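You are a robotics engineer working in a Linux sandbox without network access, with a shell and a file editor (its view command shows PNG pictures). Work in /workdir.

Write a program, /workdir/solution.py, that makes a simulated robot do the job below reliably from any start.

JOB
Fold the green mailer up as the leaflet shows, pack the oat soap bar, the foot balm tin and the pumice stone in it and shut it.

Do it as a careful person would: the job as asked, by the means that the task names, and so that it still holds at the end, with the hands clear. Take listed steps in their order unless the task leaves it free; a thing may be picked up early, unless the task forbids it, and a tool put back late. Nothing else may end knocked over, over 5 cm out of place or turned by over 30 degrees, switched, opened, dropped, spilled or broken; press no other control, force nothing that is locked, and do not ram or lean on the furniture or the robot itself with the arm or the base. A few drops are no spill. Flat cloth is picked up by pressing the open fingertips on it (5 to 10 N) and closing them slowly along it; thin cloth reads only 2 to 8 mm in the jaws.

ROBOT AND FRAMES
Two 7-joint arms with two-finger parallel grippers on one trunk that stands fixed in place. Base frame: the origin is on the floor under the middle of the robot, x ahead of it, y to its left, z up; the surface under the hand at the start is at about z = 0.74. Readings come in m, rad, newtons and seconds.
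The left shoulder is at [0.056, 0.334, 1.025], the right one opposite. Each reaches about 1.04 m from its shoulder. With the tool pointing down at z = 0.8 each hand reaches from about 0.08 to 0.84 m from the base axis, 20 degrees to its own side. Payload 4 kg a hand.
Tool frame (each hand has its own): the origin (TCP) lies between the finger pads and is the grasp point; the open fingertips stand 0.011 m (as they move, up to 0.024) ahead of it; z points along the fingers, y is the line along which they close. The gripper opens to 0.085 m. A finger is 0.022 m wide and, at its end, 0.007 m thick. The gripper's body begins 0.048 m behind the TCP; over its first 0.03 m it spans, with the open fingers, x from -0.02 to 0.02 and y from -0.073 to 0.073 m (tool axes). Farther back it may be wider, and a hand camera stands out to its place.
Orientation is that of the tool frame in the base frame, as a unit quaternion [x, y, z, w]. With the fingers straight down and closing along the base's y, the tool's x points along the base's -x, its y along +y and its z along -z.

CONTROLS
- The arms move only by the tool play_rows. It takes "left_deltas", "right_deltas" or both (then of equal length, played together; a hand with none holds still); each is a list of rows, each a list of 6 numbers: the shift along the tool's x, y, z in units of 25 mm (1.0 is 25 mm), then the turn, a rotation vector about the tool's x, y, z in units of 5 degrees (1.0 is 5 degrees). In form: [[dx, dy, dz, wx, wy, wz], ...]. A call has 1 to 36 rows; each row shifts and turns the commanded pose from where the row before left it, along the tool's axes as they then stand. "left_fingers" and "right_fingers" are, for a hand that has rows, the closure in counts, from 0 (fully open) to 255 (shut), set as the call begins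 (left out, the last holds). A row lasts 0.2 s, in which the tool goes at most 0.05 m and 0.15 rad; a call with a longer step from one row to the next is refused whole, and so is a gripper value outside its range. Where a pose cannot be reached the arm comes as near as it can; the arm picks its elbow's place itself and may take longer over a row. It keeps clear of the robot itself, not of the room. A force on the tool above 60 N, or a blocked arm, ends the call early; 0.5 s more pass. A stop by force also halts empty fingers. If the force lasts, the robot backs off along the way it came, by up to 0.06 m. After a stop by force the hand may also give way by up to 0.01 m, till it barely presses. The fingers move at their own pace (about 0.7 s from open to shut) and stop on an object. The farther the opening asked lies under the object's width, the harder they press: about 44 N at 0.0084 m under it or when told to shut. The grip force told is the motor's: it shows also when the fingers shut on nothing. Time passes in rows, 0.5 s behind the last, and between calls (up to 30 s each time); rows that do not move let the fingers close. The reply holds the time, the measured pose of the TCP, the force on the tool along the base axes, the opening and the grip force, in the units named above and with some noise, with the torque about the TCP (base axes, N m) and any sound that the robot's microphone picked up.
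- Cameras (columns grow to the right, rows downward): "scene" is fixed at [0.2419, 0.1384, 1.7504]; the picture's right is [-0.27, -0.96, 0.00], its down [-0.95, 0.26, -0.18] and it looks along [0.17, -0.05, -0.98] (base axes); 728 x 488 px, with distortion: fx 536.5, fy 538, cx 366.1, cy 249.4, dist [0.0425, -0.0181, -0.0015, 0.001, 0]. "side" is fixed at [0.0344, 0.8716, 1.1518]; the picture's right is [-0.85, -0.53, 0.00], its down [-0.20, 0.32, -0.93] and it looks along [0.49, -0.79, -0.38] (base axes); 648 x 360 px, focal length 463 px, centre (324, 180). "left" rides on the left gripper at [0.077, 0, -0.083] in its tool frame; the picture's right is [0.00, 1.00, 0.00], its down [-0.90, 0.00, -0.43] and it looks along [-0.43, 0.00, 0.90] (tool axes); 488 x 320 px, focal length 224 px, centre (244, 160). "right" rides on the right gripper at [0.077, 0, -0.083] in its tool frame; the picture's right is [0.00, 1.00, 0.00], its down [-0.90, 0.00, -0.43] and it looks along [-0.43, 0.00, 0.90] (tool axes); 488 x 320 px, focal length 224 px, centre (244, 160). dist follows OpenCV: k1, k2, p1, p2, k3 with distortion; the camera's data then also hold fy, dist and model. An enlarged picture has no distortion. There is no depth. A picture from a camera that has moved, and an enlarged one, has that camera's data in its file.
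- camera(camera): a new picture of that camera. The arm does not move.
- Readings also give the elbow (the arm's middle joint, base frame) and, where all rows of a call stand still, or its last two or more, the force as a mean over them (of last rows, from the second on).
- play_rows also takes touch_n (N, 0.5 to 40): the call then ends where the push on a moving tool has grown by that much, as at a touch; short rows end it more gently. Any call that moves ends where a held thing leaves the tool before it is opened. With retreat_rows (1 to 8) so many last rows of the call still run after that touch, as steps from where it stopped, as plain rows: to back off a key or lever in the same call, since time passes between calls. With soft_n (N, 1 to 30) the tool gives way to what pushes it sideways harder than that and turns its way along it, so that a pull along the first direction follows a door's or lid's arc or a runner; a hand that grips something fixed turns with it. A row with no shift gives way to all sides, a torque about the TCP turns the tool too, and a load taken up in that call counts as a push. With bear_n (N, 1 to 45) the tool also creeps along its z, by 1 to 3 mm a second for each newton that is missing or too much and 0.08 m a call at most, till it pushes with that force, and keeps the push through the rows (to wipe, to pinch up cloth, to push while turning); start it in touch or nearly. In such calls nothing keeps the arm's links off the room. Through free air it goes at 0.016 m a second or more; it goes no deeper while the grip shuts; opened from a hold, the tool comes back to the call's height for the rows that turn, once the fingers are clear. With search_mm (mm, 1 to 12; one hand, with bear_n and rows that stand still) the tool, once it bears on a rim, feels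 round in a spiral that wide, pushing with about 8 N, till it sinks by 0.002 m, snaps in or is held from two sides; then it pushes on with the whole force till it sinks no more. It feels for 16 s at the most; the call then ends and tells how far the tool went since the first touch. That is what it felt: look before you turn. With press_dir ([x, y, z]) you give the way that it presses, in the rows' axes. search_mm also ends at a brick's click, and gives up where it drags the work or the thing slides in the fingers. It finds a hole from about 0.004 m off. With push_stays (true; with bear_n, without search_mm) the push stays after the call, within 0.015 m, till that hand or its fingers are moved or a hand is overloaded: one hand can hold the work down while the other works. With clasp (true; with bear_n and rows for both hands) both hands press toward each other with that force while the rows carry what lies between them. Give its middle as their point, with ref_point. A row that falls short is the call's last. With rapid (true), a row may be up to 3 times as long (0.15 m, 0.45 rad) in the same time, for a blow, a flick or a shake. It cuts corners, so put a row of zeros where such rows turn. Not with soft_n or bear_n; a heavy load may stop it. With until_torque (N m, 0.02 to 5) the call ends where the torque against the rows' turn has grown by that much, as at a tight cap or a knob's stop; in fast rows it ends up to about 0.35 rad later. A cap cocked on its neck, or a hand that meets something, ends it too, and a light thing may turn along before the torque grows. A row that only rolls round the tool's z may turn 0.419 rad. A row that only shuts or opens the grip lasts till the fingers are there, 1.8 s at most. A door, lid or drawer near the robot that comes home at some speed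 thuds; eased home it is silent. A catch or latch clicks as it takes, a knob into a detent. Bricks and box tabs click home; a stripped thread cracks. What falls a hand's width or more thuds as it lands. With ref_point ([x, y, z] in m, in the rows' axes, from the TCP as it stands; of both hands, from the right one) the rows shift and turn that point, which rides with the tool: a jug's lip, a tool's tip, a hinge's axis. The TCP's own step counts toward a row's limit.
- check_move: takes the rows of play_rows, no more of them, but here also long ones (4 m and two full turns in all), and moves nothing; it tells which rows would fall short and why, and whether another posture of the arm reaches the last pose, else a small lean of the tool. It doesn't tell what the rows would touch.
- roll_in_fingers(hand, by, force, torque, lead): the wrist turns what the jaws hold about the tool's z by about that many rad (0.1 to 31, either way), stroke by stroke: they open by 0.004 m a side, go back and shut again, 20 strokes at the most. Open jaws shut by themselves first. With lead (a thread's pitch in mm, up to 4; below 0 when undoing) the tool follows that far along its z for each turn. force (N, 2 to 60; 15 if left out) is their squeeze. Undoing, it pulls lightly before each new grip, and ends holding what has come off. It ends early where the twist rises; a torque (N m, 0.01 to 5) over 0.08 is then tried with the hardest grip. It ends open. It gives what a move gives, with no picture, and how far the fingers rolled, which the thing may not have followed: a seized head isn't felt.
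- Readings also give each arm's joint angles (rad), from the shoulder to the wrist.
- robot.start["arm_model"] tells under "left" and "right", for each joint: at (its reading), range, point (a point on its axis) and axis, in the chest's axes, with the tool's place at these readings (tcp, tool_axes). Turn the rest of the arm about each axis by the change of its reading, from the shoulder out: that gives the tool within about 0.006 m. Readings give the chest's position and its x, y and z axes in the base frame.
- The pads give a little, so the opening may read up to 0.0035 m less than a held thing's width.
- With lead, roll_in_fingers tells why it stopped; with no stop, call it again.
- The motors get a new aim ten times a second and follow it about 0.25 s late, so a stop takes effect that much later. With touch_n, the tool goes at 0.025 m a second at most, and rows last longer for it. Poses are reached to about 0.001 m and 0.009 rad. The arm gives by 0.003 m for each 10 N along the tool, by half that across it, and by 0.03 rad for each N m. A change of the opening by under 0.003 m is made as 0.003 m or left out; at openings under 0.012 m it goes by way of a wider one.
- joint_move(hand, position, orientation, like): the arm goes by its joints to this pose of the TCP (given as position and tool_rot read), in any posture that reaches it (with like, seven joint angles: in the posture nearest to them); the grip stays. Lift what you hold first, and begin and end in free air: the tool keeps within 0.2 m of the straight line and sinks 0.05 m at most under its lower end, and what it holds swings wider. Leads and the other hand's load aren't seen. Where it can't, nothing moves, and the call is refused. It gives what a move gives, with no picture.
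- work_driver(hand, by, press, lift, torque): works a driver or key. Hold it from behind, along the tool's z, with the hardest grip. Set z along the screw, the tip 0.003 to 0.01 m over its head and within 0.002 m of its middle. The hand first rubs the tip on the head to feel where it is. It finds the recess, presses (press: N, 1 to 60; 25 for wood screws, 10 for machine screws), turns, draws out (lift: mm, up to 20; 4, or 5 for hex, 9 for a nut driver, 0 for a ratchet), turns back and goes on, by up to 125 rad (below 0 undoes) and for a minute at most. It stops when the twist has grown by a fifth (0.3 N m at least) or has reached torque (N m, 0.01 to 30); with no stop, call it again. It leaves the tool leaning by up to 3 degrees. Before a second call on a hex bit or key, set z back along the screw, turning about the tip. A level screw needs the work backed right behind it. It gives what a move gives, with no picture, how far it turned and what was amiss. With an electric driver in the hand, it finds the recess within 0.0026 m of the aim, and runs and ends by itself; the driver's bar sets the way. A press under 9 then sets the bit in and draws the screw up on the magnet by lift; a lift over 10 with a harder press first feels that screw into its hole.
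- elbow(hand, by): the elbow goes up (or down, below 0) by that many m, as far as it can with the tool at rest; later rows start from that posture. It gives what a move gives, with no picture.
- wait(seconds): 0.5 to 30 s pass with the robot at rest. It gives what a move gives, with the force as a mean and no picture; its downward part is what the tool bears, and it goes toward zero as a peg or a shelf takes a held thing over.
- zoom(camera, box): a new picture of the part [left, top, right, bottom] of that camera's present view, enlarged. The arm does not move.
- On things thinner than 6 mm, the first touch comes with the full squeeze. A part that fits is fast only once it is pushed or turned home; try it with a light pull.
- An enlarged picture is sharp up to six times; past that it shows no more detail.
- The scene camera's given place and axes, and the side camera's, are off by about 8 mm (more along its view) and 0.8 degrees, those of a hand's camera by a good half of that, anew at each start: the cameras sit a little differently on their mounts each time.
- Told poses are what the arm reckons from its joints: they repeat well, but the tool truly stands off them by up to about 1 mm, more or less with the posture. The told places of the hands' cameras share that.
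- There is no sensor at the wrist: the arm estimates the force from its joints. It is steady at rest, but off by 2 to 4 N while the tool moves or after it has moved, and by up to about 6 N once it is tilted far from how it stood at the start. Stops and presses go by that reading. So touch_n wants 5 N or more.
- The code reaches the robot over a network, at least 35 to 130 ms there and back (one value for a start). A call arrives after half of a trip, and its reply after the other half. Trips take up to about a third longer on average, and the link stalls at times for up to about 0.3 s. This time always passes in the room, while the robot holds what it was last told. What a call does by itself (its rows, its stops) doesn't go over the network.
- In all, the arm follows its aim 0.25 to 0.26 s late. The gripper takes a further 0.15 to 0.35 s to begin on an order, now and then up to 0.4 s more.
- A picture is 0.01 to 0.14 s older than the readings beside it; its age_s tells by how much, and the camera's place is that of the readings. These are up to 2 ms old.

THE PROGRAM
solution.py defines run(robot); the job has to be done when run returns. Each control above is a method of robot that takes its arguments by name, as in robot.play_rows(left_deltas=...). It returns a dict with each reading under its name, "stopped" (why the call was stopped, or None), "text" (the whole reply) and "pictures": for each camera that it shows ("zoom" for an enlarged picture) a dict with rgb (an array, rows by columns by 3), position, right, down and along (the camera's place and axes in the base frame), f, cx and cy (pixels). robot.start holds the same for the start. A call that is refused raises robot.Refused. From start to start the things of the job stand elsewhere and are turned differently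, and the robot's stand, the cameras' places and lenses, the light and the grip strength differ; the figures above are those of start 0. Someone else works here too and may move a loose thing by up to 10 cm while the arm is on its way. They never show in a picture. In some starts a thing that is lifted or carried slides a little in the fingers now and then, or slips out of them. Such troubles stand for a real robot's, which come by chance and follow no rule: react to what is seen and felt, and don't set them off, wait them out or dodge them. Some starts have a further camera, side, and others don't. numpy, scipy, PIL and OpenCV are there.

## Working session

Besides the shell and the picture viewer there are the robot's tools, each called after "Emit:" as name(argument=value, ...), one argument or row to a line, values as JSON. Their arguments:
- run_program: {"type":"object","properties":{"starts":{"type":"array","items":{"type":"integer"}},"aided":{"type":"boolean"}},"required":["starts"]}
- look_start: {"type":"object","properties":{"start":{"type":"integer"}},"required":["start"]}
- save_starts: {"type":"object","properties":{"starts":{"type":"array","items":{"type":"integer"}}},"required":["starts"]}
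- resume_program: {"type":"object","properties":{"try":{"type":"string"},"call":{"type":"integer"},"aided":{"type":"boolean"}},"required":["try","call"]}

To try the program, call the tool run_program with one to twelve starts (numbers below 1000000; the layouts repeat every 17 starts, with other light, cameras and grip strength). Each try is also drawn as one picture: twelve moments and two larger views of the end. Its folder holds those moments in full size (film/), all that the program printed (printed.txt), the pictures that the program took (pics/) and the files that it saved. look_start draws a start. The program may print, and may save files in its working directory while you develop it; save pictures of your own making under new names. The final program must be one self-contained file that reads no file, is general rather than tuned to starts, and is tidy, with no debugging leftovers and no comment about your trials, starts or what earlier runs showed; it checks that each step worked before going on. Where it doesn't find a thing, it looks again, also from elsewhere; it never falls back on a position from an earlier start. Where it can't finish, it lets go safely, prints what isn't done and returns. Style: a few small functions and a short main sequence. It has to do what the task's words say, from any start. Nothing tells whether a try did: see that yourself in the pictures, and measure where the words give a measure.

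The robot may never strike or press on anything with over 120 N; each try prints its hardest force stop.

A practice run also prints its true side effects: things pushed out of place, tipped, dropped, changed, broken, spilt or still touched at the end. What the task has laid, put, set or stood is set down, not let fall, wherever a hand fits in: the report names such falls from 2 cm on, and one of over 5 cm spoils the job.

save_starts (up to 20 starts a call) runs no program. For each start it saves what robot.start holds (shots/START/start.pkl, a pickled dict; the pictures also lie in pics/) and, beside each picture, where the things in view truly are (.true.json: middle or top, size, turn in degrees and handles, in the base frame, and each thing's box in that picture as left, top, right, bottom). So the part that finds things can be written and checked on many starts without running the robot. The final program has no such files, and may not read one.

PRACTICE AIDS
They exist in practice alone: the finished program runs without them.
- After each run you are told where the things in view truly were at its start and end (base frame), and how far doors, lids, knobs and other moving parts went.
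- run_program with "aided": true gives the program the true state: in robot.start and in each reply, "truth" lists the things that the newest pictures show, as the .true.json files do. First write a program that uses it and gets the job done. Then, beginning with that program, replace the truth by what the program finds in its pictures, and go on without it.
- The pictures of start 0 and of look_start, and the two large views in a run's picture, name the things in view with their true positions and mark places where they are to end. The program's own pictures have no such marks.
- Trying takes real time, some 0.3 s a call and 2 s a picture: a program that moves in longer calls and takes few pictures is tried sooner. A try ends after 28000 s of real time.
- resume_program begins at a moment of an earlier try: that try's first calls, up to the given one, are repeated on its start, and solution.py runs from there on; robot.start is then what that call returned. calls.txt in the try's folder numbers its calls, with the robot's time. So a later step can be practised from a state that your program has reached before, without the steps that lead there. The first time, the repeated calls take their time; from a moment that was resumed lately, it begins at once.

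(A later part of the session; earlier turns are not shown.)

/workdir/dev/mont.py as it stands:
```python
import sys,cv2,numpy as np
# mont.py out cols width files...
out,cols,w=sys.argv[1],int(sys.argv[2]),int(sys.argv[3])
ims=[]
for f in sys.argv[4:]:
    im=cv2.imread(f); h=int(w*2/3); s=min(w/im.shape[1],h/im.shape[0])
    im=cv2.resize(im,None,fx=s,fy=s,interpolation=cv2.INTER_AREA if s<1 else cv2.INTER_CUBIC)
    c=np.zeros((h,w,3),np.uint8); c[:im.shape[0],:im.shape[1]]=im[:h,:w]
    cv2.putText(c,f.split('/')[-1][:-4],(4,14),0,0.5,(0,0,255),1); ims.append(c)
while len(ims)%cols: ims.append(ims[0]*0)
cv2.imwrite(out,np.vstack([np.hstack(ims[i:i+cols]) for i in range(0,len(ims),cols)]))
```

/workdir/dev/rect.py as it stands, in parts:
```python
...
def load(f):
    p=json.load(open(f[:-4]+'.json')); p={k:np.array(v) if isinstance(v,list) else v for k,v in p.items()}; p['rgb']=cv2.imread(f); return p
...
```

```bash
cd /workdir && ls runs/029_start0 runs/029_start0/film && cat runs/029_start0/printed.txt | tail -40; cat dev/dry.py dev/model.py dev/mk.py dev/arm.py dev/jp.py dev/last.sh
```

```text
runs/029_start0:
calls.txt
film
film.png
log.txt
pics
printed.txt
solution.py

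runs/029_start0/film:
00_215s.png
01_217s.png
02_229s.png
03_243s.png
04_258s.png
05_271s.png
06_271s.png
07_286s.png
08_301s.png
09_318s.png
10_336s.png
11_349s.png
[4] 225s gripped |r tip[ 349.1 -137.8   11.4] F[1. 0. 0.] g40/21 | ![0. 0. 3.] -88 tilt1 LWt=88 LiW=92 LoW=90 RWt=87 bW=90 fW=89 lid=1 tuck=1
[5] 229s over |r tip[-20.4  -1.2  86.7] F[ 2.  1. -2.] g40/21 | ![0. 0. 3.] -88 tilt1 LWt=88 LiW=92 LoW=90 RWt=87 RfE=90 RiW=92 bW=90 fW=89 lid=1 tuck=1
[6] 231s set |r tip[-19.9   6.2  10.2] F[ 3. -0.  4.] g40/21 | ![0. 1. 1.] -88 LWt=88 LiW=92 LoW=90 RWt=87 RiW=92 RoW=90 bW=90 fW=89 tuck=1
[10] 237s pushed |r tip[-14.4   4.5   6.8] F[ 1.  1. -0.] g0/31 | ![0. 1. 2.] -88 LWt=88 LiW=92 LoW=90 RWt=87 RfE=90 RiW=92 RoW=90 bW=90 fW=89
pumice stone [-48.    1.7  14. ] -179.0 0
[15] 247s gripped |r tip[358.1  17.1  10. ] F[ 2.  0. -0.] g43/16 | ![0. 0. 2.] -88 LWt=88 LfE=90 LiW=92 LoW=90 bW=90 fW=89 tuck=1
[16] 251s over |r tip[23.6 -0.6 86.8] F[ 2.  1. -2.] g43/16 | ![0. 0. 2.] -88 LWt=88 LiW=92 RWt=87 RiW=92 RoW=90 bW=90 fW=89 tuck=1
[17] 252s set |r tip[24.1  5.5  8.8] F[1. 1. 3.] g43/16 | ![0. 0. 1.] -88 LWt=88 LiW=92 LoW=90 RWt=87 RiW=92 RoW=90 bW=90 fW=89 tuck=1
[21] 259s pushed |r tip[18.3  5.   7. ] F[1. 1. 0.] g0/32 | ![0. 0. 2.] -88 LWt=88 LiW=92 LoW=90 RWt=87 RiW=92 RoW=90 bW=90 fW=89 tuck=1
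oat soap bar [52.2  4.2 15. ] -178.0 0
[26] 268s gripped |r tip[353.  -60.3  15.8] F[1. 1. 0.] g48/17 | ![0. 0. 2.] -88 LWt=88 LfE=90 LiW=92 LoW=90 bW=90 fW=89 tuck=1
[27] 271s over |r tip[  0.8 -11.5  91.7] F[ 2. -1. -1.] g48/17 | ![0. 2. 2.] -87 LWt=88 LiW=92 Llidwing=-1 LoW=90 RWt=87 RiW=92 bW=90 fW=89 tuck=-4
[28] 273s set |r tip[  0.6 -12.6  15.9] F[ 0. -2.  1.] g48/17 | ![1. 2. 2.] -87 LWt=88 LfE=90 LiW=92 Llidwing=-2 LoW=90 RWt=87 RiW=92 RoW=90 bW=90 fW=90
foot balm tin [ -4.  -18.8  14. ] 89.0 0
[33] 283s tuck bent |r tip[-10.3  14.1 149.6] F[-0.  1.  4.] g0/32 |l tip[-66.6  54.  123.7] F[-1.  2. -2.] g3/39 | ![-3. -4.  2.] -90 LWt=88 LiW=92 Llidwing=2 LoW=90 RWt=87 RiW=92 bW=90 fW=89 tuck=119
[36] 286s tuck free |l tip[-66.5  54.5 123.8] F[-0.  2. -2.] g3/39 | ![-1. -1.  2.] -88 LWt=88 LiW=92 LoW=90 RWt=87 RbE=90 bW=89 fW=89 tuck=61
[38] 291s wing 80 |r tip[ 87.2  50.2 125.8] F[3. 3. 5.] g36/0 |l tip[-68.   54.8 123.8] F[-2.  1. -1.] g3/39 | ![-5. -5.  2.] -91 LWt=88 LiW=92 Llidwing=3 LoW=90 RWt=87 RbE=90 RiW=92 Rlidwing=54 RoW=90 tuck=61
[39] 293s wing 120 |r tip[ 67.2  51.9 132.4] F[3. 1. 1.] g36/1 |l tip[-68.1  56.2 124.3] F[-2.  3. -0.] g3/39 | ![-3.  0.  2.] -89 LWt=88 LiW=92 Llidwing=1 LoW=90 RWt=87 RbE=90 RiW=92 Rlidwing=115 RoW=90 tuck=61
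[40] 294s wedge |r tip[ 67.5  49.5 133.5] F[ 1. -0.  3.] g17/2 |l tip[-67.2  55.6 124. ] F[-1.  5. -1.] g3/39 | ![0. 2. 2.] -87 LWt=88 LiW=92 LoW=90 RWt=87 RbE=90 RiW=92 Rlidwing=125 RoW=90 tuck=61
[42] 298s wing free |l tip[-66.3  55.1 123.9] F[ 1.  3. -2.] g3/39 | ![-1.  0.  2.] -88 LWt=88 LiW=92 LoW=90 RWt=87 RbE=90 Rlidwing=65 RoW=90 bW=90 tuck=61
[44] 303s tuck held |r tip[ 42.3  35.8 178.5] F[-1.  2.  4.] g3/38 |l tip[-66.4  55.1 123.9] F[ 0.  3. -2.] g3/39 | ![0. 0. 1.] -88 LWt=88 LiW=92 LoW=90 RWt=87 RbE=90 RiW=92 Rlidwing=64 bW=90 tuck=52
[48] 310s wing 80 |l tip[-87.2  47.9 125.8] F[-2.  2. -3.] g36/0 |r tip[ 43.5  36.2 178.8] F[2. 2. 4.] g3/38 | ![ 1. -1.  2.] -87 LWt=88 LiW=92 Llidwing=70 LoW=90 RWt=87 RbE=90 RiW=92 Rlidwing=64 bW=90 tuck=52
[49] 312s wing 120 |l tip[-58.8  51.8 135. ] F[-3.  1. -3.] g36/0 |r tip[ 43.6  36.8 178.7] F[1. 3. 4.] g3/38 | ![ 1. -0.  2.] -88 LWt=88 LiW=92 Llidwing=129 LoW=90 RWt=87 RbE=90 RiW=92 Rlidwing=64 bW=90 tuck=52
[50] 313s wedge |l tip[-60.5  49.7 135. ] F[-2.  1. -2.] g14/1 |r tip[ 43.   35.9 178.3] F[0. 3. 3.] g3/38 | ![0. 2. 2.] -88 LWt=88 LiW=92 Llidwing=143 LoW=90 RWt=87 RbE=90 RiW=92 Rlidwing=64 bW=90 lid=2 tuck=50
[54] 321s both |l tip[-61.5  50.4 135.1] F[-4.  3. -2.] g15/1 |r tip[ 68.6  50.5 133.3] F[1. 1. 3.] g16/2 | ![0. 4. 1.] -87 LWt=88 LiW=92 Llidwing=143 LoW=90 RWt=87 RbE=90 RiW=92 Rlidwing=123 RoW=90 lid=1 tuck=50
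[55] 324s 50 |l tip[-61.2  -6.3 104. ] F[-2.  2. -1.] g15/2 |r tip[ 67.6  -6.5 102.8] F[1. 2. 6.] g17/2 | ![-1.  0.  1.] -87 LWt=88 LiW=92 Llidwing=146 LoW=90 RWt=87 RbE=90 RfE=90 RiW=92 Rlidwing=122 RoW=90 lid=47
[57] 326s wing out |l tip[-61.   -6.3 104.5] F[-2.  2.  1.] g15/3 | ![-1.  0.  1.] -87 LWt=88 LiW=92 Llidwing=145 LoW=90 RWt=87 RfE=90 RiW=92 Rlidwing=88 RoW=90 lid=47 tuck=50
[59] 334s tuck |r tip[-32.3 -45.   96.7] F[ 2. -2.  2.] g0/35 |l tip[-61.9  -4.4 104.2] F[-2.  4. -1.] g15/2 | ![-4. 11.  1.] -78 LWt=88 LiW=92 Llidwing=143 LoW=90 RWt=87 RfE=90 Rlidwing=88 bW=91 fW=89 lid=47 tuck=108
[60] 336s 68 |l tip[-61.1 -15.9  83.5] F[-2.  7. -0.] g15/3 |r tip[-31.  -52.6  68.7] F[ 1. -1.  1.] g0/36 | ![-6. 13.  2.] -75 LWt=88 LiW=92 Llidwing=143 LoW=90 RWt=87 RfE=90 Rlidwing=88 bW=91 fW=89 lid=65 tuck=104
[62] 339s on lid |r tip[-14.3 -16.7 102.3] F[-0.  2.  4.] g0/35 | ![-6. 13.  2.] -75 LWt=88 LiW=92 Llidwing=144 LoW=90 RWt=87 RfE=90 Rlidwing=88 bW=91 fW=89 lid=66 tuck=104
[64] 342s left out |r tip[-14.2 -17.4 100.4] F[-0.  2.  3.] g0/35 | ![-5. 13.  2.] -76 LWt=88 LiW=92 Llidwing=88 LoW=90 RWt=87 RfE=90 Rlidwing=88 bW=91 fW=89 lid=68 tuck=104
[65] 344s shut |r tip[-14.  -25.4  63.9] F[-1.  1.  2.] g0/36 | ![-5. 12.  1.] -75 LWt=88 LiW=92 Llidwing=89 LoW=90 RWt=87 RfE=90 RiW=92 Rlidwing=89 fW=89 lid=90 tuck=90
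[67] 349s off | ![-5. 12.  1.] -75 LWt=88 LiW=92 Llidwing=89 LoW=90 RWt=87 RfE=90 Rlidwing=89 bW=91 fW=89 lid=90 tuck=90
"""kinematic dry run of solution.py with clearance report: python3 dev/dry.py [first call to report] [calls to draw]"""
import sys,types; sys.path.insert(0,'/workdir/dev')
from model import *
from arm import Arm
np.set_printoptions(precision=1,suppress=True,linewidth=200)
class Fake:
    def __init__(s):
        D=np.diag([-1.,1,-1]); s.P={'left':[np.array([400,420,1030.]),D.copy(),85],'right':[np.array([400,-50,1030.]),D.copy(),85]}
        s.arm={h:Arm(h) for h in s.P}; s.Q={h:[] for h in s.P}; s.x=400; s.log=[]; s.t=0; s.n=0; s.A={}; s.skip=(); s.start=dict(s.reply(),dry=1); s.first=int(sys.argv[1]) if len(sys.argv)>1 else 0; s.drw=[int(a) for a in sys.argv[2:]]; s.ims=[]; s.dry=True
    def reply(s):
        r={'text':'t:','stopped':None,'t':s.t,'truth':[{'name':'green mailer','centre':[s.x/1000,.22,.741],'yaw':-90,'tilt':0}],'pictures':{}}
        for h,(p,R,g) in s.P.items(): r.update({h+'_position':p/1000,h+'_tool_rot':Rot.from_matrix(R).as_quat(),h+'_finger_gap':g/1000,h+'_force':[0,0,0],h+'_gripper_force':0,h+'_joint angles':[0],h+'_elbow':[0]})
        return r
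    def hands(s):
        B=rot('z',-90); return {h[0].upper():(B.T@(p-[s.x,220,740]),B.T@R,g) for h,(p,R,g) in s.P.items()}
    def play_rows(s,**k):
        s.n+=1; worst={}
        for h in s.P:
            if h+'_fingers' in k: s.P[h][2]=85*(1-k[h+'_fingers']/255)
        n=len(k.get('left_deltas') or k['right_deltas']); s.t+=.2*n+.6
        for i in range(n):
            for h,v in s.P.items():
                if h+'_deltas' in k:
                    d=np.array(k[h+'_deltas'][i]); v[0]=v[0]+v[1]@d[:3]*25; v[1]=v[1]@Rot.from_rotvec(np.radians(d[3:]*5)).as_matrix()
            for h,a in s.arm.items():
                a.q=a.ik(s.P[h][0]/1000,s.P[h][1]); s.Q[h].append(np.r_[a.q,a.fk(a.q)[3][3,2],s.n])
            s.log.append((s.n,s.hands(),dict(s.A)))
            if s.n>=s.first:
                for o in clear(s.hands(),s.A,4,[h[0].upper() for h in s.P if h+'_deltas' in k]):
                    key,val=o.rsplit(' ',1)
                    if key.split('/')[1] not in s.skip and float(val)<worst.get(key,(99,))[0]: worst[key]=(float(val),i)
        if worst: print(f'  call {s.n}/{n} rows:',', '.join(f'{k} {v[0]:.0f}@{v[1]}' for k,v in worst.items()))
        if s.n in s.drw: s.ims.append(np.vstack([draw(s.hands(),s.A,v) for v in('front','side')]))
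        return s.reply()
    def joint_move(s,hand,position,orientation,like):
        s.n+=1; s.t+=3; s.P[hand][0]=np.array(position)*1000; s.P[hand][1]=Rot.from_quat(orientation).as_matrix(); a=s.arm[hand]; a.q=a.ik(s.P[hand][0]/1000,s.P[hand][1],np.array(like),30); return s.reply()
    def __getattr__(s,n): return lambda **k:s.reply()
m=types.ModuleType('m'); exec(open('/workdir/solution.py').read(),m.__dict__)
m.Bot.look=lambda *a,**k:None; m.Bot.joints=lambda s:None
f=Fake(); m.Bot.show=lambda s,tag='',*a:f.n>=f.first and print(f'[{f.n}] {f.t:.0f}s {tag}')
def hint(s,skip='',**A): f.A.update(A); f.skip=skip.split()
m.Bot.hint=hint
if m.Q0 and 'full' not in __import__('os').environ:
    del f.start['dry']; f.x=442; f.start=f.reply(); m.Bot.call=lambda s,name,**k:getattr(s.robot,name)(**k)
    for h,q in m.Q0.items(): f.arm[h].q=np.array(q); f.P[h][0]=np.array(m.CMD[h][0]); f.P[h][1]=np.array(m.CMD[h][1])
    f.A=dict(LoW=90,LWt=90,LiW=90,RoW=90,RWt=90,RiW=90,bW=90,fW=90,lid=0,RfE=90,RbE=90,LfE=90,LbE=90)
m.run(f)
if f.ims: cv2.imwrite('/workdir/dev/a.png',np.hstack(f.ims))
import pickle; pickle.dump(f.log,open('/workdir/dev/log.pkl','wb'))

for h,Q in f.Q.items():
    Q=np.array(Q); Q=Q[Q[:,-1]>=f.first]; print(h,'min',Q.min(0)[:8].round(2).tolist(),'\n   max',Q.max(0)[:8].round(2).tolist(),'j6 min at',Q[Q[:,5].argmin(),-1],'j6 max at',Q[Q[:,5].argmax(),-1],'j4 max at',Q[Q[:,3].argmax(),-1])
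pickle.dump(f.Q,open('/workdir/dev/q.pkl','wb'))
"""offline geometry: gripper point model, blank kinematics, clearance, drawing"""
import numpy as np, cv2
from scipy.spatial import cKDTree
from scipy.spatial.transform import Rotation as Rot
def rot(axis,deg):
    a={'x':[1,0,0],'y':[0,1,0],'z':[0,0,1]}[axis] if isinstance(axis,str) else axis
    return Rot.from_rotvec(np.array(a,float)/np.linalg.norm(a)*np.radians(deg)).as_matrix()
def tiplen(gap): return 11+np.sqrt(57.5**2-(37-(85-gap)/2)**2)-44
def boxpts(x,y,z,d=4):
    ax=[np.linspace(a,b,max(2,int(abs(b-a)/d)+2)) for a,b in(x,y,z)]
    G=np.stack(np.meshgrid(*ax,indexing='ij'),-1); m=np.ones(G.shape[:3],bool); m[1:-1,1:-1,1:-1]=False
    return G[m]
def bar(a,b,r,w):
    a,b=np.array(a,float),np.array(b,float); l=np.linalg.norm(b-a); e=(b-a)/l
    P=boxpts((-w,w),(-r,r),(-r*.7,l+r*.7)); return np.c_[P[:,0],a+np.outer(P[:,2],e)+np.outer(P[:,1],[e[1],-e[0]])]
def cyl(r,z0,z1):
    a=np.linspace(0,2*np.pi,32); return np.array([(r*np.cos(t),r*np.sin(t),z) for z in np.arange(z0,z1,8) for t in a])
_c={}
def gripper(g):
    g=round(g)
    if g in _c: return _c[g]
    t=tiplen(g); h=g/2; J1=np.array([h+7.3,t-43.5]); J2=J1+[17.9,-3.5]
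    q=np.arctan2(37,44)-np.arcsin((37-(85-g)/2)/57.5); J3=np.array([30.6+31.5*np.cos(q)+3.8*np.sin(q),-83+31.5*np.sin(q)-3.8*np.cos(q)])
    half={'pad':boxpts((-11,11),(h,h+6.6),(t-37.5,t),2.5),'fing':boxpts((-7.5,7.5),(h+6.6,h+12.5),(t-42,t-4.5),3),
      'link':np.vstack([bar(J1,J2,6,13),bar(J1,(12.7,-77),6,18)]),'knuck':np.vstack([bar(J2,J3,5.5,13),bar(J3,(30.6,-83),6,10)])}
    P={k+s:v*[1,m,1] for k,v in half.items() for s,m in(('+',1),('-',-1))}
    P['base']=np.vstack([boxpts((-20,20),(-35,35),(-63,-85),4),boxpts((-30,30),(-42,42),(-85,-110),4),cyl(38,-145,-105)])
    P['wrist']=cyl(42,-330,-145); P['cam']=boxpts((64,96),(-13,13),(-75,-107),4); P['module']=boxpts((35,74),(-45,45),(-138,-160),4)
    P['cube']=boxpts((-35,-62),(-21,21),(-85,-135),4); _c[g]=P; return P
def rc(cx,cy,r,a0,a1): return [(cx+r*np.cos(a),cy+r*np.sin(a)) for a in np.radians(np.linspace(a0,a1,5))]
def rect(x0,x1,y0,y1): return [(x0,y0),(x1,y0),(x1,y1),(x0,y1)]
PAN={'base':(None,None,None,rect(-88.3,88.3,-54.1,54.1)),
 'fW':('base',(0,-54.1),(-1,0,0),rect(-85,85,-112,-54.1)),'bW':('base',(0,54.1),(1,0,0),rect(-85,85,54.1,112)),
 'lid':('bW',(0,112),(1,0,0),rect(-77.2,77.2,112,216.8)),
 'tuck':('lid',(0,216.8),(1,0,0),[(-72.3,216.8),(72.3,216.8)]+rc(50.3,246.5,22,0,90)+rc(-50.3,246.5,22,90,180))}
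for n,s in(('R',1),('L',-1)):
    M=lambda P,t=1:[(s*x,t*y) for x,y in P]; ax=(0,-s,0)
    ear=[(85,57),(131,57),(134.5,61),(134.5,94),(110,108.5),(85,110)]
    PAN[n+'fE']=('fW',(85*s,0),ax,M(ear,-1)); PAN[n+'bE']=('bW',(85*s,0),ax,M(ear))
    PAN[n+'oW']=('base',(88.3*s,0),ax,M(rect(88.3,146.2,-55.3,55.3))); PAN[n+'Wt']=(n+'oW',(146.2*s,0),ax,M(rect(146.2,153,-51.3,51.3)))
    PAN[n+'iW']=(n+'Wt',(153*s,0),ax,M([(153,-51),(208.5,-48.3),(208.5,48.3),(153,51)]))
    PAN[n+'lidwing']=('lid',(77.2*s,0),ax,M([(77.2,114),(86,116),(97,122),(110,136),(125.5,158),(125.5,192.5),(77.2,210)]))
def frames(A):
    F={'base':(np.eye(3),np.zeros(3))}
    for n,(p,c,ax,_) in PAN.items():
        if p: R0,t0=F[p]; R=rot(ax,A.get(n,0)); c=np.r_[c,1.5]; F[n]=(R0@R,t0+R0@(c-R@c))
    return F
def polys(A): return {n:np.c_[PAN[n][3],np.full(len(PAN[n][3]),1.5)]@R.T+t for n,(R,t) in frames(A).items()}
def pdist(P,n,F):
    R,t=F[n]; Q=(P-t)@R; poly=np.array(PAN[n][3],float); q=Q[:,:2]; d=np.full(len(q),1e9); sg=[]
    for a,b in zip(poly,np.roll(poly,-1,0)):
        e=b-a; u=np.clip((q-a)@e/max(e@e,1e-9),0,1); d=np.minimum(d,np.linalg.norm(q-a-u[:,None]*e,axis=1)); sg.append(e[0]*(q-a)[:,1]-e[1]*(q-a)[:,0])
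    sg=np.array(sg); d[(sg>=0).all(0)|(sg<=0).all(0)]=0
    return np.hypot(d,Q[:,2]-1.5)-1.5
def place(p,R,g): return {k:v@R.T+p for k,v in gripper(g).items()}
def clear(hands,A,lim=6,only=None):
    """hands: {name:(p,R,gap)} in the box frame"""
    F=frames(A); out=[]; H={h:place(*v) for h,v in hands.items()}
    S={h:(np.array([(P.min(0)+P.max(0))/2 for P in G.values()]),np.array([np.linalg.norm(P.max(0)-P.min(0))/2 for P in G.values()])) for h,G in H.items()}
    for h,G in H.items():
        if only and h not in only: continue
        ks=list(G); low=G['pad+'][:,2].min()<1 or G['pad-'][:,2].min()<1
        for k,P in G.items():
            if P[:,2].min()<lim and not(k[:3]=='pad' or low and k[:3]=='fin'): out.append(f'{h}.{k}/table {P[:,2].min():.0f}')
        for n in PAN:
            for i in np.nonzero(pdist(S[h][0],n,F)-S[h][1]<lim)[0]:
                k=ks[i]
                if n=='base' and k[:3] in('pad','fin'): continue
                d=pdist(G[k],n,F).min()
                if d<lim: out.append(f'{h}.{k}/{n} {d:.0f}')
    if len(H)==2:
        (a,Ga),(b,Gb)=H.items(); ka,kb=list(Ga),list(Gb); best=(20,)
        D=np.linalg.norm(S[a][0][:,None]-S[b][0],axis=2)-S[a][1][:,None]-S[b][1]
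        for i,j in zip(*np.nonzero(D<20)):
            best=min(best,(cKDTree(Ga[ka[i]][::3]).query(Gb[kb[j]][::3],distance_upper_bound=20)[0].min(),ka[i],kb[j]))
        if best[0]<20: out.append(f'** {a}.{best[1]}/{b}.{best[2]} {best[0]:.0f}')
    return out
def draw(hands,A,view,sz=400,sc=1.0,c=(0,0,90)):
    V={'front':np.array([[1,0,0],[0,0,1],[0,-1,0.]]),'side':np.array([[0,1,0],[0,0,1],[1,0,0.]]),'top':np.eye(3),'iso':rot('x',-55)@rot('z',-30)}[view]
    im=np.full((sz,sz,3),255,np.uint8); pr=lambda P:((np.asarray(P)-c)@V.T*[sc,-sc,1]+[sz/2,sz/2,0])
    for (h,v),col in zip(hands.items(),((200,120,60),(60,90,220))):
        Q=pr(np.vstack(list(place(*v).values()))).astype(int); m=(Q[:,:2]>=0).all(1)&(Q[:,:2]<sz).all(1); im[Q[m,1],Q[m,0]]=col
    for P in polys(A).values(): cv2.polylines(im,[pr(P)[:,:2].astype(np.int32)],True,(0,130,0),1,cv2.LINE_AA)
    return im
"""mk.py [run call]: build solution.py; with a run and call, embed the commanded poses of that moment"""
import sys,json,glob
src=''.join(open(f'/workdir/dev/{f}.py').read() for f in 'lib2 s1 s2 s3 s4 e'.split())
cmd=None; q0=None
if len(sys.argv)>2:
    d=glob.glob(f'/workdir/runs/{sys.argv[1]}_*')[0]; C=[json.loads(l) for l in open(d+'/log.txt')]
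    total=len(open(d+'/calls.txt').read().strip().split('\n')); off=total-C[-1][0]
    if open(d+'/calls.txt').read().strip().split()[-1] in('zoom','camera'): 
        k=0
        for l in open(d+'/calls.txt').read().strip().split('\n')[::-1]:
            if l.split()[-1] in('zoom','camera'): k+=1
            else: break
        if C[-1][1] not in('zoom','camera'): off-=k
    c=[c for c in C if c[0]+off==int(sys.argv[2])][0]; cmd=c[5]; q0={h:c[3][h+'_joint angles'] for h in cmd}; print('offset',off,'local call',c[0],c[1])
open('/workdir/solution.py','w').write(src+f'\nCMD={cmd}\nQ0={q0}\n')
import pickle,numpy as np
from scipy.spatial.transform import Rotation as Rot
S0=pickle.load(open('/workdir/shots/0/start.pkl','rb')); CH=np.array(S0['chest position'])
class Arm:
    def __init__(s,h,st=S0):
        m=st['arm_model'][h]; s.h=h; s.at=np.array(m['at']); s.rng=np.array(m['range']); s.pt=np.array(m['point'])+CH; s.ax=np.array(m['axis']); s.ax/=np.linalg.norm(s.ax,axis=1)[:,None]
        s.tcp=np.array(m['tcp'])+CH; s.R=Rot.from_matrix(np.array(m['tool_axes']).T).as_matrix(); s.q=s.at.copy()
    def fk(s,q):
        R=np.eye(3); t=np.zeros(3); P=[];A=[]
        for i in range(7):
            P.append(R@s.pt[i]+t); A.append(R@s.ax[i]); r=Rot.from_rotvec(s.ax[i]*(q[i]-s.at[i])).as_matrix()
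            t=t+R@(s.pt[i]-r@s.pt[i]); R=R@r
        p=R@s.tcp+t; P=np.array(P);A=np.array(A)
        return p,R@s.R,np.vstack([np.cross(A,p-P).T,A.T]),P
    def ik(s,p,R,q=None,n=4,lam=1e-4,bias=None):
        q=(s.q if q is None else q).copy()
        for _ in range(n):
            p0,R0,J,P=s.fk(q); e=np.r_[p-p0,Rot.from_matrix(R@R0.T).as_rotvec()]
            Jp=J.T@np.linalg.inv(J@J.T+lam*np.eye(6)); d=Jp@e
            if bias is not None: d+=(np.eye(7)-Jp@J)@bias(q,P,J)
            q+=d*min(1,.4/max(abs(d).max(),1e-9))
        return q
    def postures(s,p,R,n=200,seed=0):
        g=np.random.default_rng(seed); out=[]
        for _ in range(n):
            q=s.ik(p,R,g.uniform(s.rng[:,0],s.rng[:,1])*[.5,.7,.6,1,.7,.8,1],30); q=(q+np.pi)%(2*np.pi)-np.pi
            p0,R0,J,P=s.fk(q)
            if np.linalg.norm(p0-p)<1e-3 and np.linalg.norm(R0-R)<.01 and (q>s.rng[:,0]).all() and (q<s.rng[:,1]).all(): out.append((q,P[3]))
        return out
import pickle,sys,numpy as np
np.set_printoptions(precision=2,suppress=True,linewidth=200)
Q=pickle.load(open('/workdir/dev/q.pkl','rb'))
for h in Q:
    q=np.array(Q[h]); d=np.abs(np.diff(q[:,:7],axis=0)).max(1)
    print(h)
    for n in np.unique(q[:,-1]):
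        m=np.nonzero(q[:,-1]==n)[0]
        if n>=int(sys.argv[1]) and d[m-1].max()>.08: print(int(n),q[m[-1],:8],'maxstep %.2f'%d[m-1].max())
#!/bin/bash
# last.sh [cols] [width] [selection regex] : montage of the last run's pictures
d=$(ls -d /workdir/runs/* | tail -1); echo $d
python3 /workdir/dev/mont.py /workdir/dev/a.png ${1:-3} ${2:-600} $(ls $d/pics/*.png | grep -v '/000_' | grep -E "${3:-.}" | tail -${4:-12})
```

```bash
cd /workdir && ls shots shots/0 shots/0/pics && cat shots/0/pics/*scene.true.json | head -80; cat start0/pics/000_left.json
```

```text
shots:
0
1
10
11
12
13
14
15
16
2
3
4
5
6
7
8
9

shots/0:
pics
start.pkl

shots/0/pics:
000_left.json
000_left.png
000_left.true.json
000_right.json
000_right.png
000_right.true.json
000_scene.json
000_scene.png
000_scene.true.json
000_side.json
000_side.png
000_side.true.json
{"time_s": 0.0, "things": [{"name": "green mailer", "centre": [0.405, 0.232, 0.741], "size": [0.176, 0.108, 0.003], "yaw": -72.0, "tilt": 0, "foot_top_z": [0.74, 0.743], "box": [239, 225, 347, 322]}, {"name": "oat soap bar", "centre": [0.469, -0.124, 0.755], "size": [0.072, 0.044, 0.023], "yaw": 89.0, "tilt": 0, "foot_top_z": [0.744, 0.767], "box": [440, 175, 482, 206]}, {"name": "green mailer inside", "top": [0.409, 0.233, 0.743], "size": [0.132, 0.081], "yaw": -72.0}, {"name": "foot balm tin", "centre": [0.391, -0.122, 0.754], "size": [0.048, 0.048, 0.021], "yaw": 89.0, "tilt": 0, "foot_top_z": [0.744, 0.765], "box": [459, 216, 486, 241]}, {"name": "pumice stone", "centre": [0.313, -0.12, 0.755], "size": [0.074, 0.04, 0.022], "yaw": 89.0, "tilt": 0, "foot_top_z": [0.744, 0.766], "box": [463, 253, 504, 282]}, {"name": "green mailer left lid wing", "centre": [0.533, 0.376, 0.741], "handles": [[0.537, 0.398, 0.741]], "moves": "turns", "axis":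 [0.95, 0.3, 0.0], "pivot": [0.537, 0.355, 0.741], "now": 0.0, "shut_open": [90.0, 0.0], "box": [184, 206, 226, 249]}, {"name": "green mailer left back ear", "centre": [0.45, 0.361, 0.741], "handles": [[0.441, 0.377, 0.741]], "moves": "turns", "axis": [0.95, 0.3, 0.0], "pivot": [0.459, 0.339, 0.741], "now": 0.0, "shut_open": [90.0, 0.0], "box": [207, 250, 239, 285]}, {"name": "green mailer lid", "centre": [0.562, 0.282, 0.741], "moves": "turns", "axis": [0.3, -0.95, 0.0], "pivot": [0.512, 0.266, 0.741], "now": -0.0, "shut_open": [90.0, 0.0], "box": [200, 161, 295, 247]}, {"name": "gift tray", "centre": [0.391, -0.122, 0.746], "size": [0.15, 0.25, 0.013], "yaw": 89.0, "tilt": 0, "foot_top_z": [0.74, 0.753], "box": [418, 160, 527, 301]}, {"name": "green mailer back wall", "centre": [0.485, 0.258, 0.741], "moves": "turns", "axis": [0.3, -0.95, 0.0], "pivot": [0.457, 0.249, 0.741], "now": -0.0, "shut_open": [90.0, 0.0], "box": [224, 202, 315, 274]}, {"name": "green mailer tuck flap", "centre": [0.636, 0.306, 0.741], "handles": [[0.653, 0.311, 0.741]], "moves": "turns", "axis": [0.3, -0.95, 0.0], "pivot": [0.612, 0.298, 0.741], "now": -0.0, "shut_open": [90.0, 0.0], "box": [196, 146, 265, 201]}, {"name": "green mailer left outer wall", "centre": [0.37, 0.344, 0.741], "moves": "turns", "axis": [0.95, 0.3, 0.0], "pivot": [0.378, 0.316, 0.741], "now": -0.0, "shut_open": [90.0, 0.0], "box": [212, 275, 268, 340]}, {"name": "green mailer left wall top", "centre": [0.36, 0.375, 0.741], "moves": "turns", "axis": [0.95, 0.3, 0.0], "pivot": [0.361, 0.372, 0.741], "now": 0.0, "shut_open": [90.0, 0.0], "box": [210, 293, 241, 340]}, {"name": "green mailer right inner wall", "centre": [0.461, 0.059, 0.741], "handles": [[0.467, 0.039, 0.741]], "moves": "turns", "axis": [-0.95, -0.3, 0.0], "pivot":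 [0.452, 0.086, 0.741], "now": 0.0, "shut_open": [90.0, 0.0], "box": [345, 194, 397, 251]}, {"name": "green mailer left inner wall", "centre": [0.35, 0.405, 0.741], "handles": [[0.344, 0.425, 0.741]], "moves": "turns", "axis": [0.95, 0.3, 0.0], "pivot": [0.359, 0.378, 0.741], "now": 0.0, "shut_open": [90.0, 0.0], "box": [185, 295, 238, 356]}, {"name": "green mailer right lid wing", "centre": [0.592, 0.189, 0.741], "handles": [[0.609, 0.173, 0.741]], "moves": "turns", "axis": [-0.95, -0.3, 0.0], "pivot": [0.584, 0.208, 0.741], "now": 0.0, "shut_open": [90.0, 0.0], "box": [269, 158, 304, 203]}]}{"position": [0.4361, 0.36, 1.1124], "right": [0.0001, 1.0, 0.0007], "down": [0.9025, -0.0004, 0.4307], "along": [0.4307, 0.0005, -0.9025], "f": 223.9, "cx": 244.0, "cy": 160.0, "age_s": 0.046}
```

View /workdir/runs/029_start0/film.png

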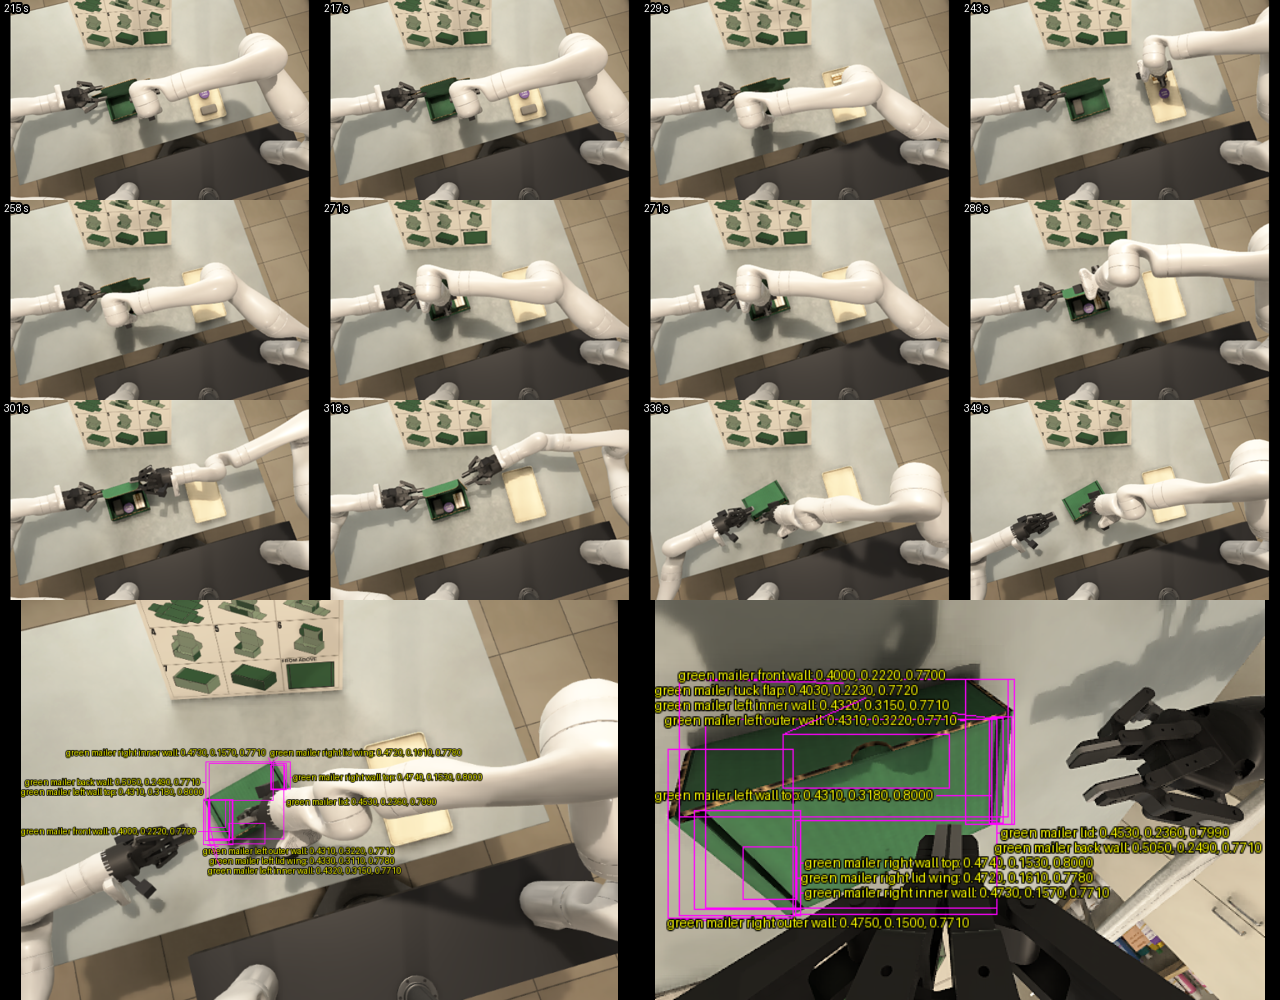

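```bash
cd /workdir && python3 dev/mont.py dev/a.png 4 480 $(for i in 0 1 2 3 4 5 6 7 8 9 10 11 12 13 14 15 16; do echo shots/$i/pics/000_scene.png; done) && python3 -c "
from PIL import Image; print(Image.open('/workdir/dev/a.png').size)"
```

```text
(1920, 1600)
```

View /workdir/dev/a.png

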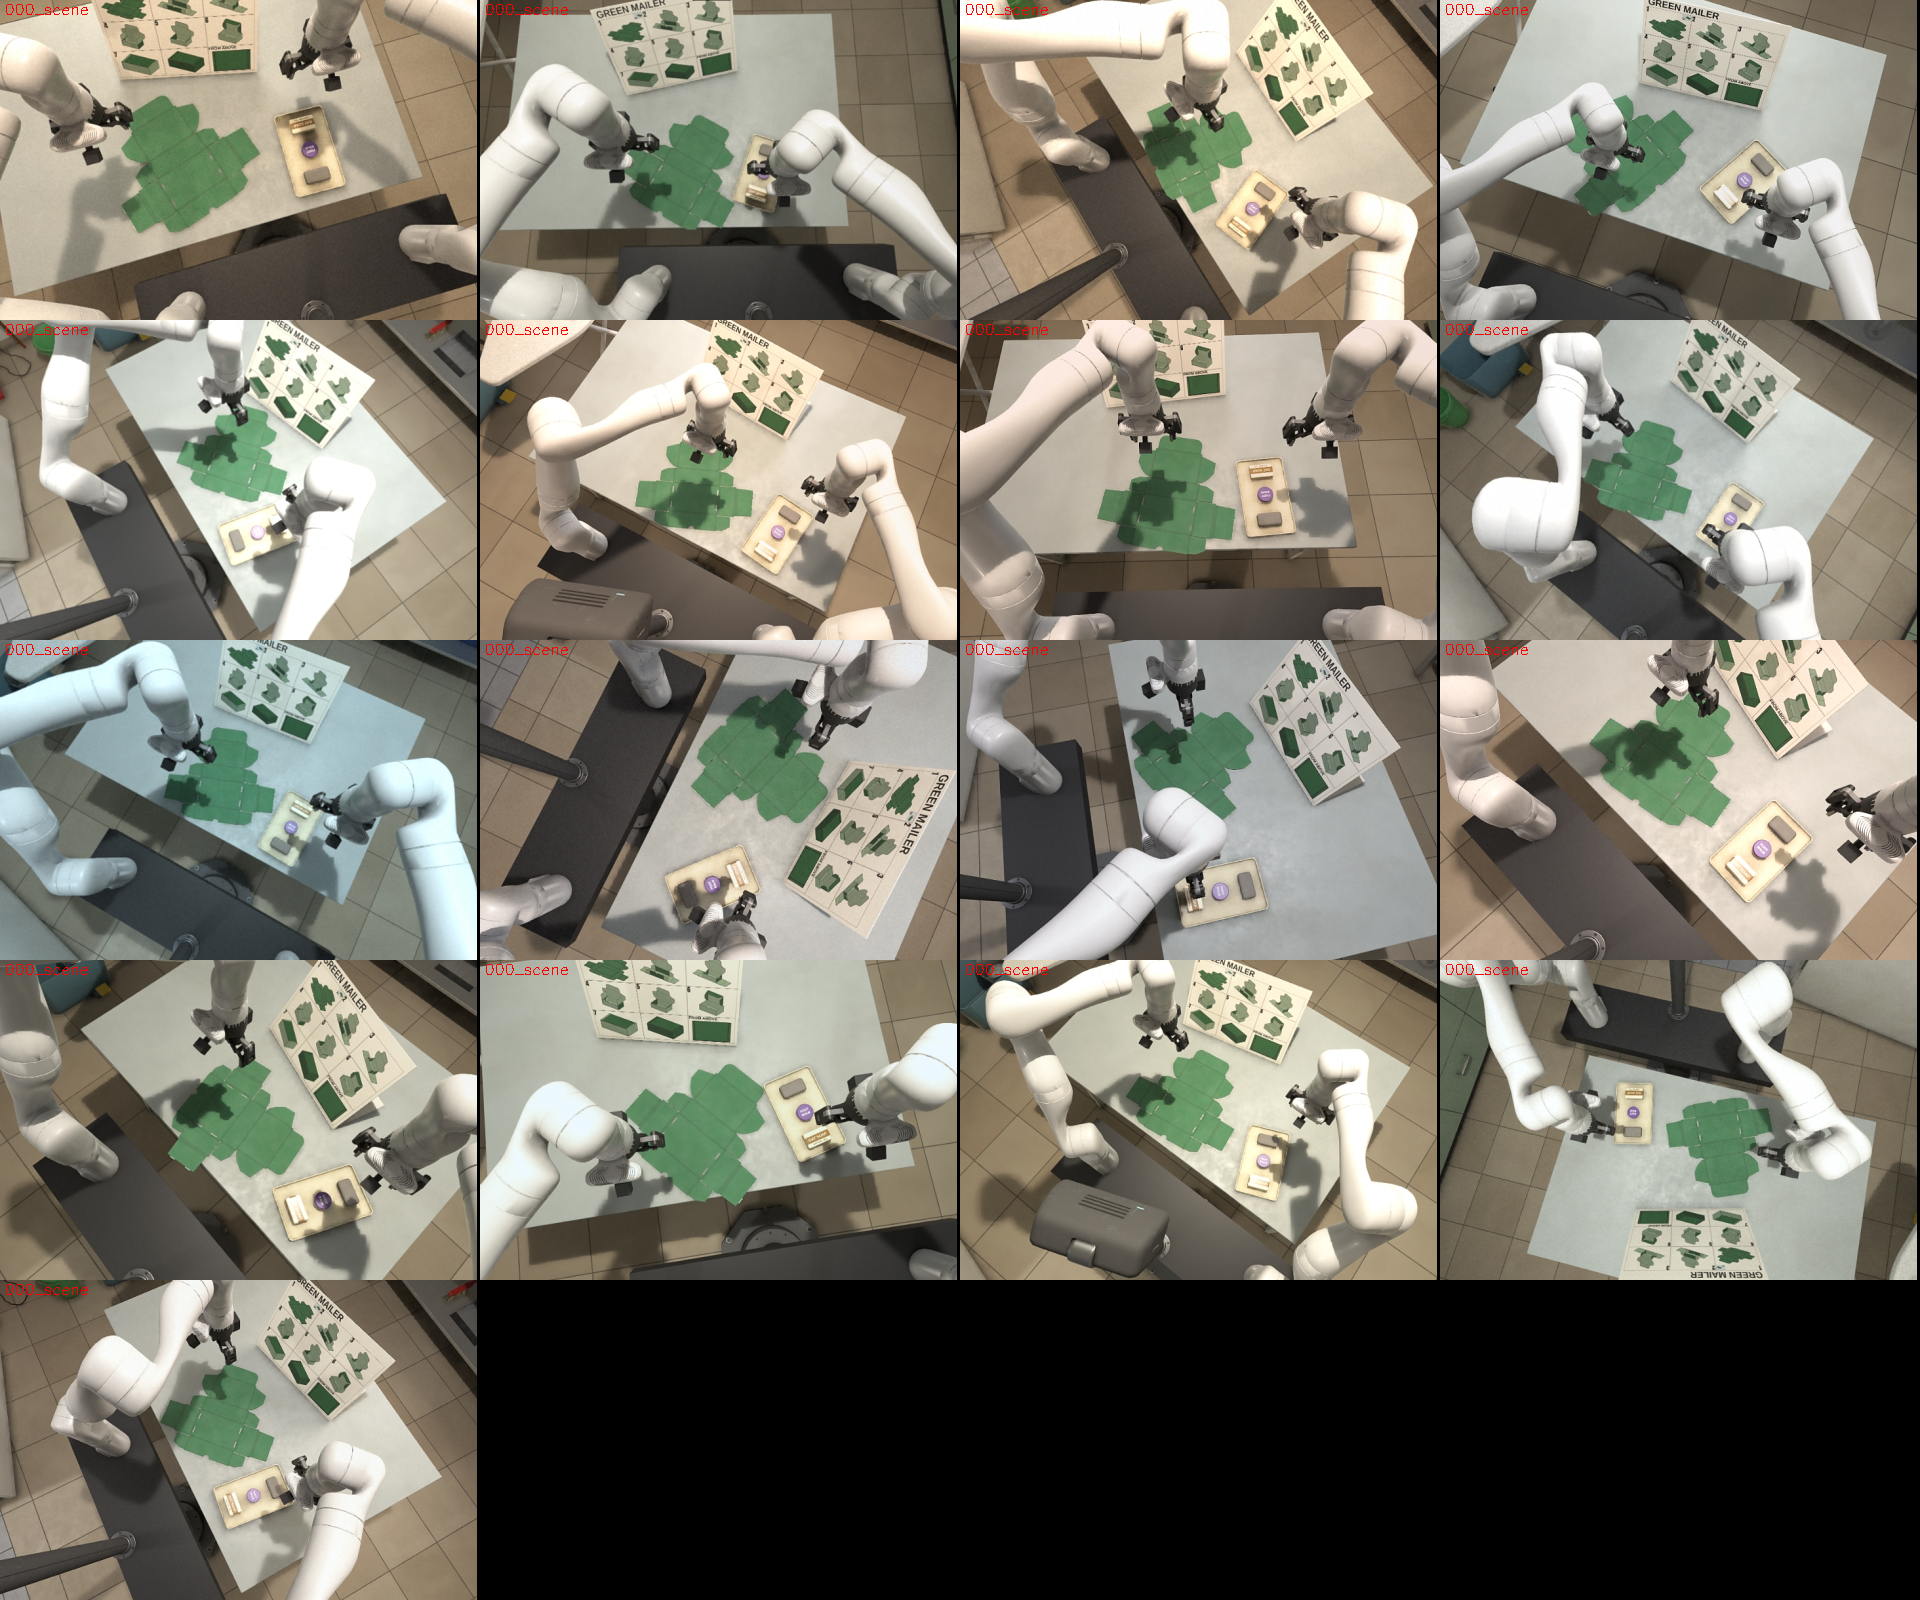

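```bash
cd /workdir && ls runs/029_start0/pics | head -50; for d in runs/02*; do echo $d $(ls $d/pics/*.png | wc -l) $(wc -l < $d/calls.txt); done; python3 - <<'E'
import pickle
s=pickle.load(open('/workdir/shots/3/start.pkl','rb'))
print(s.keys()); print({k:{q:(v[q] if q!='rgb' else v[q].shape) for q in v} for k,v in s['pictures'].items()})
E
stat -c '%y %n' runs/015_start*/printed.txt runs/014_start0/printed.txt runs/015_start*/solution.py; nproc
```

```text
151_scene.json
151_scene.png
163_right.json
163_right.png
176_right.json
176_right.png
185_right.json
185_right.png
188_side.json
188_side.png
189_zoom.json
189_zoom.png
219_right.json
219_right.png
226_zoom.json
226_zoom.png
227_right.json
227_right.png
runs/020_start0 12 98
runs/021_start0 4 15
runs/022_start0 0 22
runs/023_start0 10 81
runs/024_start0 7 74
runs/025_start0 8 103
runs/026_start0 6 148
runs/027_start0 6 168
runs/028_start0 6 175
runs/029_start0 9 183
dict_keys(['stopped', 'text', 't', 'left_position', 'left_tool_rot', 'left_force', 'left_wrist_torque', 'left_finger_gap', 'left_gripper_force', 'left_joint angles', 'left_elbow', 'right_position', 'right_tool_rot', 'right_force', 'right_wrist_torque', 'right_finger_gap', 'right_gripper_force', 'right_joint angles', 'right_elbow', 'chest position', 'chest axes', 'pictures', 'arm_model'])
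{'scene': {'position': array([ 0.28  , -0.0667,  2.0683]), 'right': array([ 0.3284, -0.9445,  0.    ]), 'down': array([-0.9186, -0.3194, -0.2325]), 'along': array([ 0.2196,  0.0764, -0.9726]), 'f': 655.0, 'cx': 366.1, 'cy': 249.4, 'fy': 656.7, 'dist': array([ 0.0425, -0.0181, -0.0015,  0.001 ,  0.    ]), 'model': 'radial', 'age_s': 0.123, 'rgb': (488, 728, 3)}, 'right': {'position': array([ 0.4122, -0.2377,  1.1357]), 'right': array([ 7.e-04,  1.e+00, -3.e-04]), 'down': array([ 9.021e-01, -6.000e-04,  4.314e-01]), 'along': array([ 4.314e-01, -6.000e-04, -9.021e-01]), 'f': 223.9, 'cx': 244.0, 'cy': 160.0, 'age_s': 0.118, 'rgb': (320, 488, 3)}, 'left': {'position': array([0.4406, 0.1655, 1.0662]), 'right': array([-1.4e-03,  1.0e+00, -6.0e-04]), 'down': array([0.9024, 0.0015, 0.4309]), 'along': array([ 0.4309, -0.    , -0.9024]), 'f': 223.9, 'cx': 244.0, 'cy': 160.0, 'age_s': 0.102, 'rgb': (320, 488, 3)}, 'side': {'position': array([0.1384, 0.7948, 1.0516]), 'right': array([-0.87  , -0.4931,  0.    ]), 'down': array([-0.1269,  0.2238, -0.9663]), 'along': array([ 0.4765, -0.8407, -0.2573]), 'f': 494.5, 'cx': 324.0, 'cy': 180.0, 'age_s': 0.123, 'rgb': (360, 648, 3)}}
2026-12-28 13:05:16.779266422 +0000 runs/015_start0/printed.txt
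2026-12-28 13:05:09.051266769 +0000 runs/015_start14/printed.txt
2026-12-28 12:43:14.724752597 +0000 runs/014_start0/printed.txt
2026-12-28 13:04:19.618940037 +0000 runs/015_start0/solution.py
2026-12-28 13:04:19.817533162 +0000 runs/015_start14/solution.py
2ls: cannot access 'runs/022_start0/pics/*.png': No such file or directory
```

```bash
cd /workdir && python3 dev/mont.py dev/a.png 4 480 $(for i in 0 1 3 8 9 12 13 15; do echo shots/$i/pics/000_left.png shots/$i/pics/000_right.png; done)
```

```text
(no output)
```

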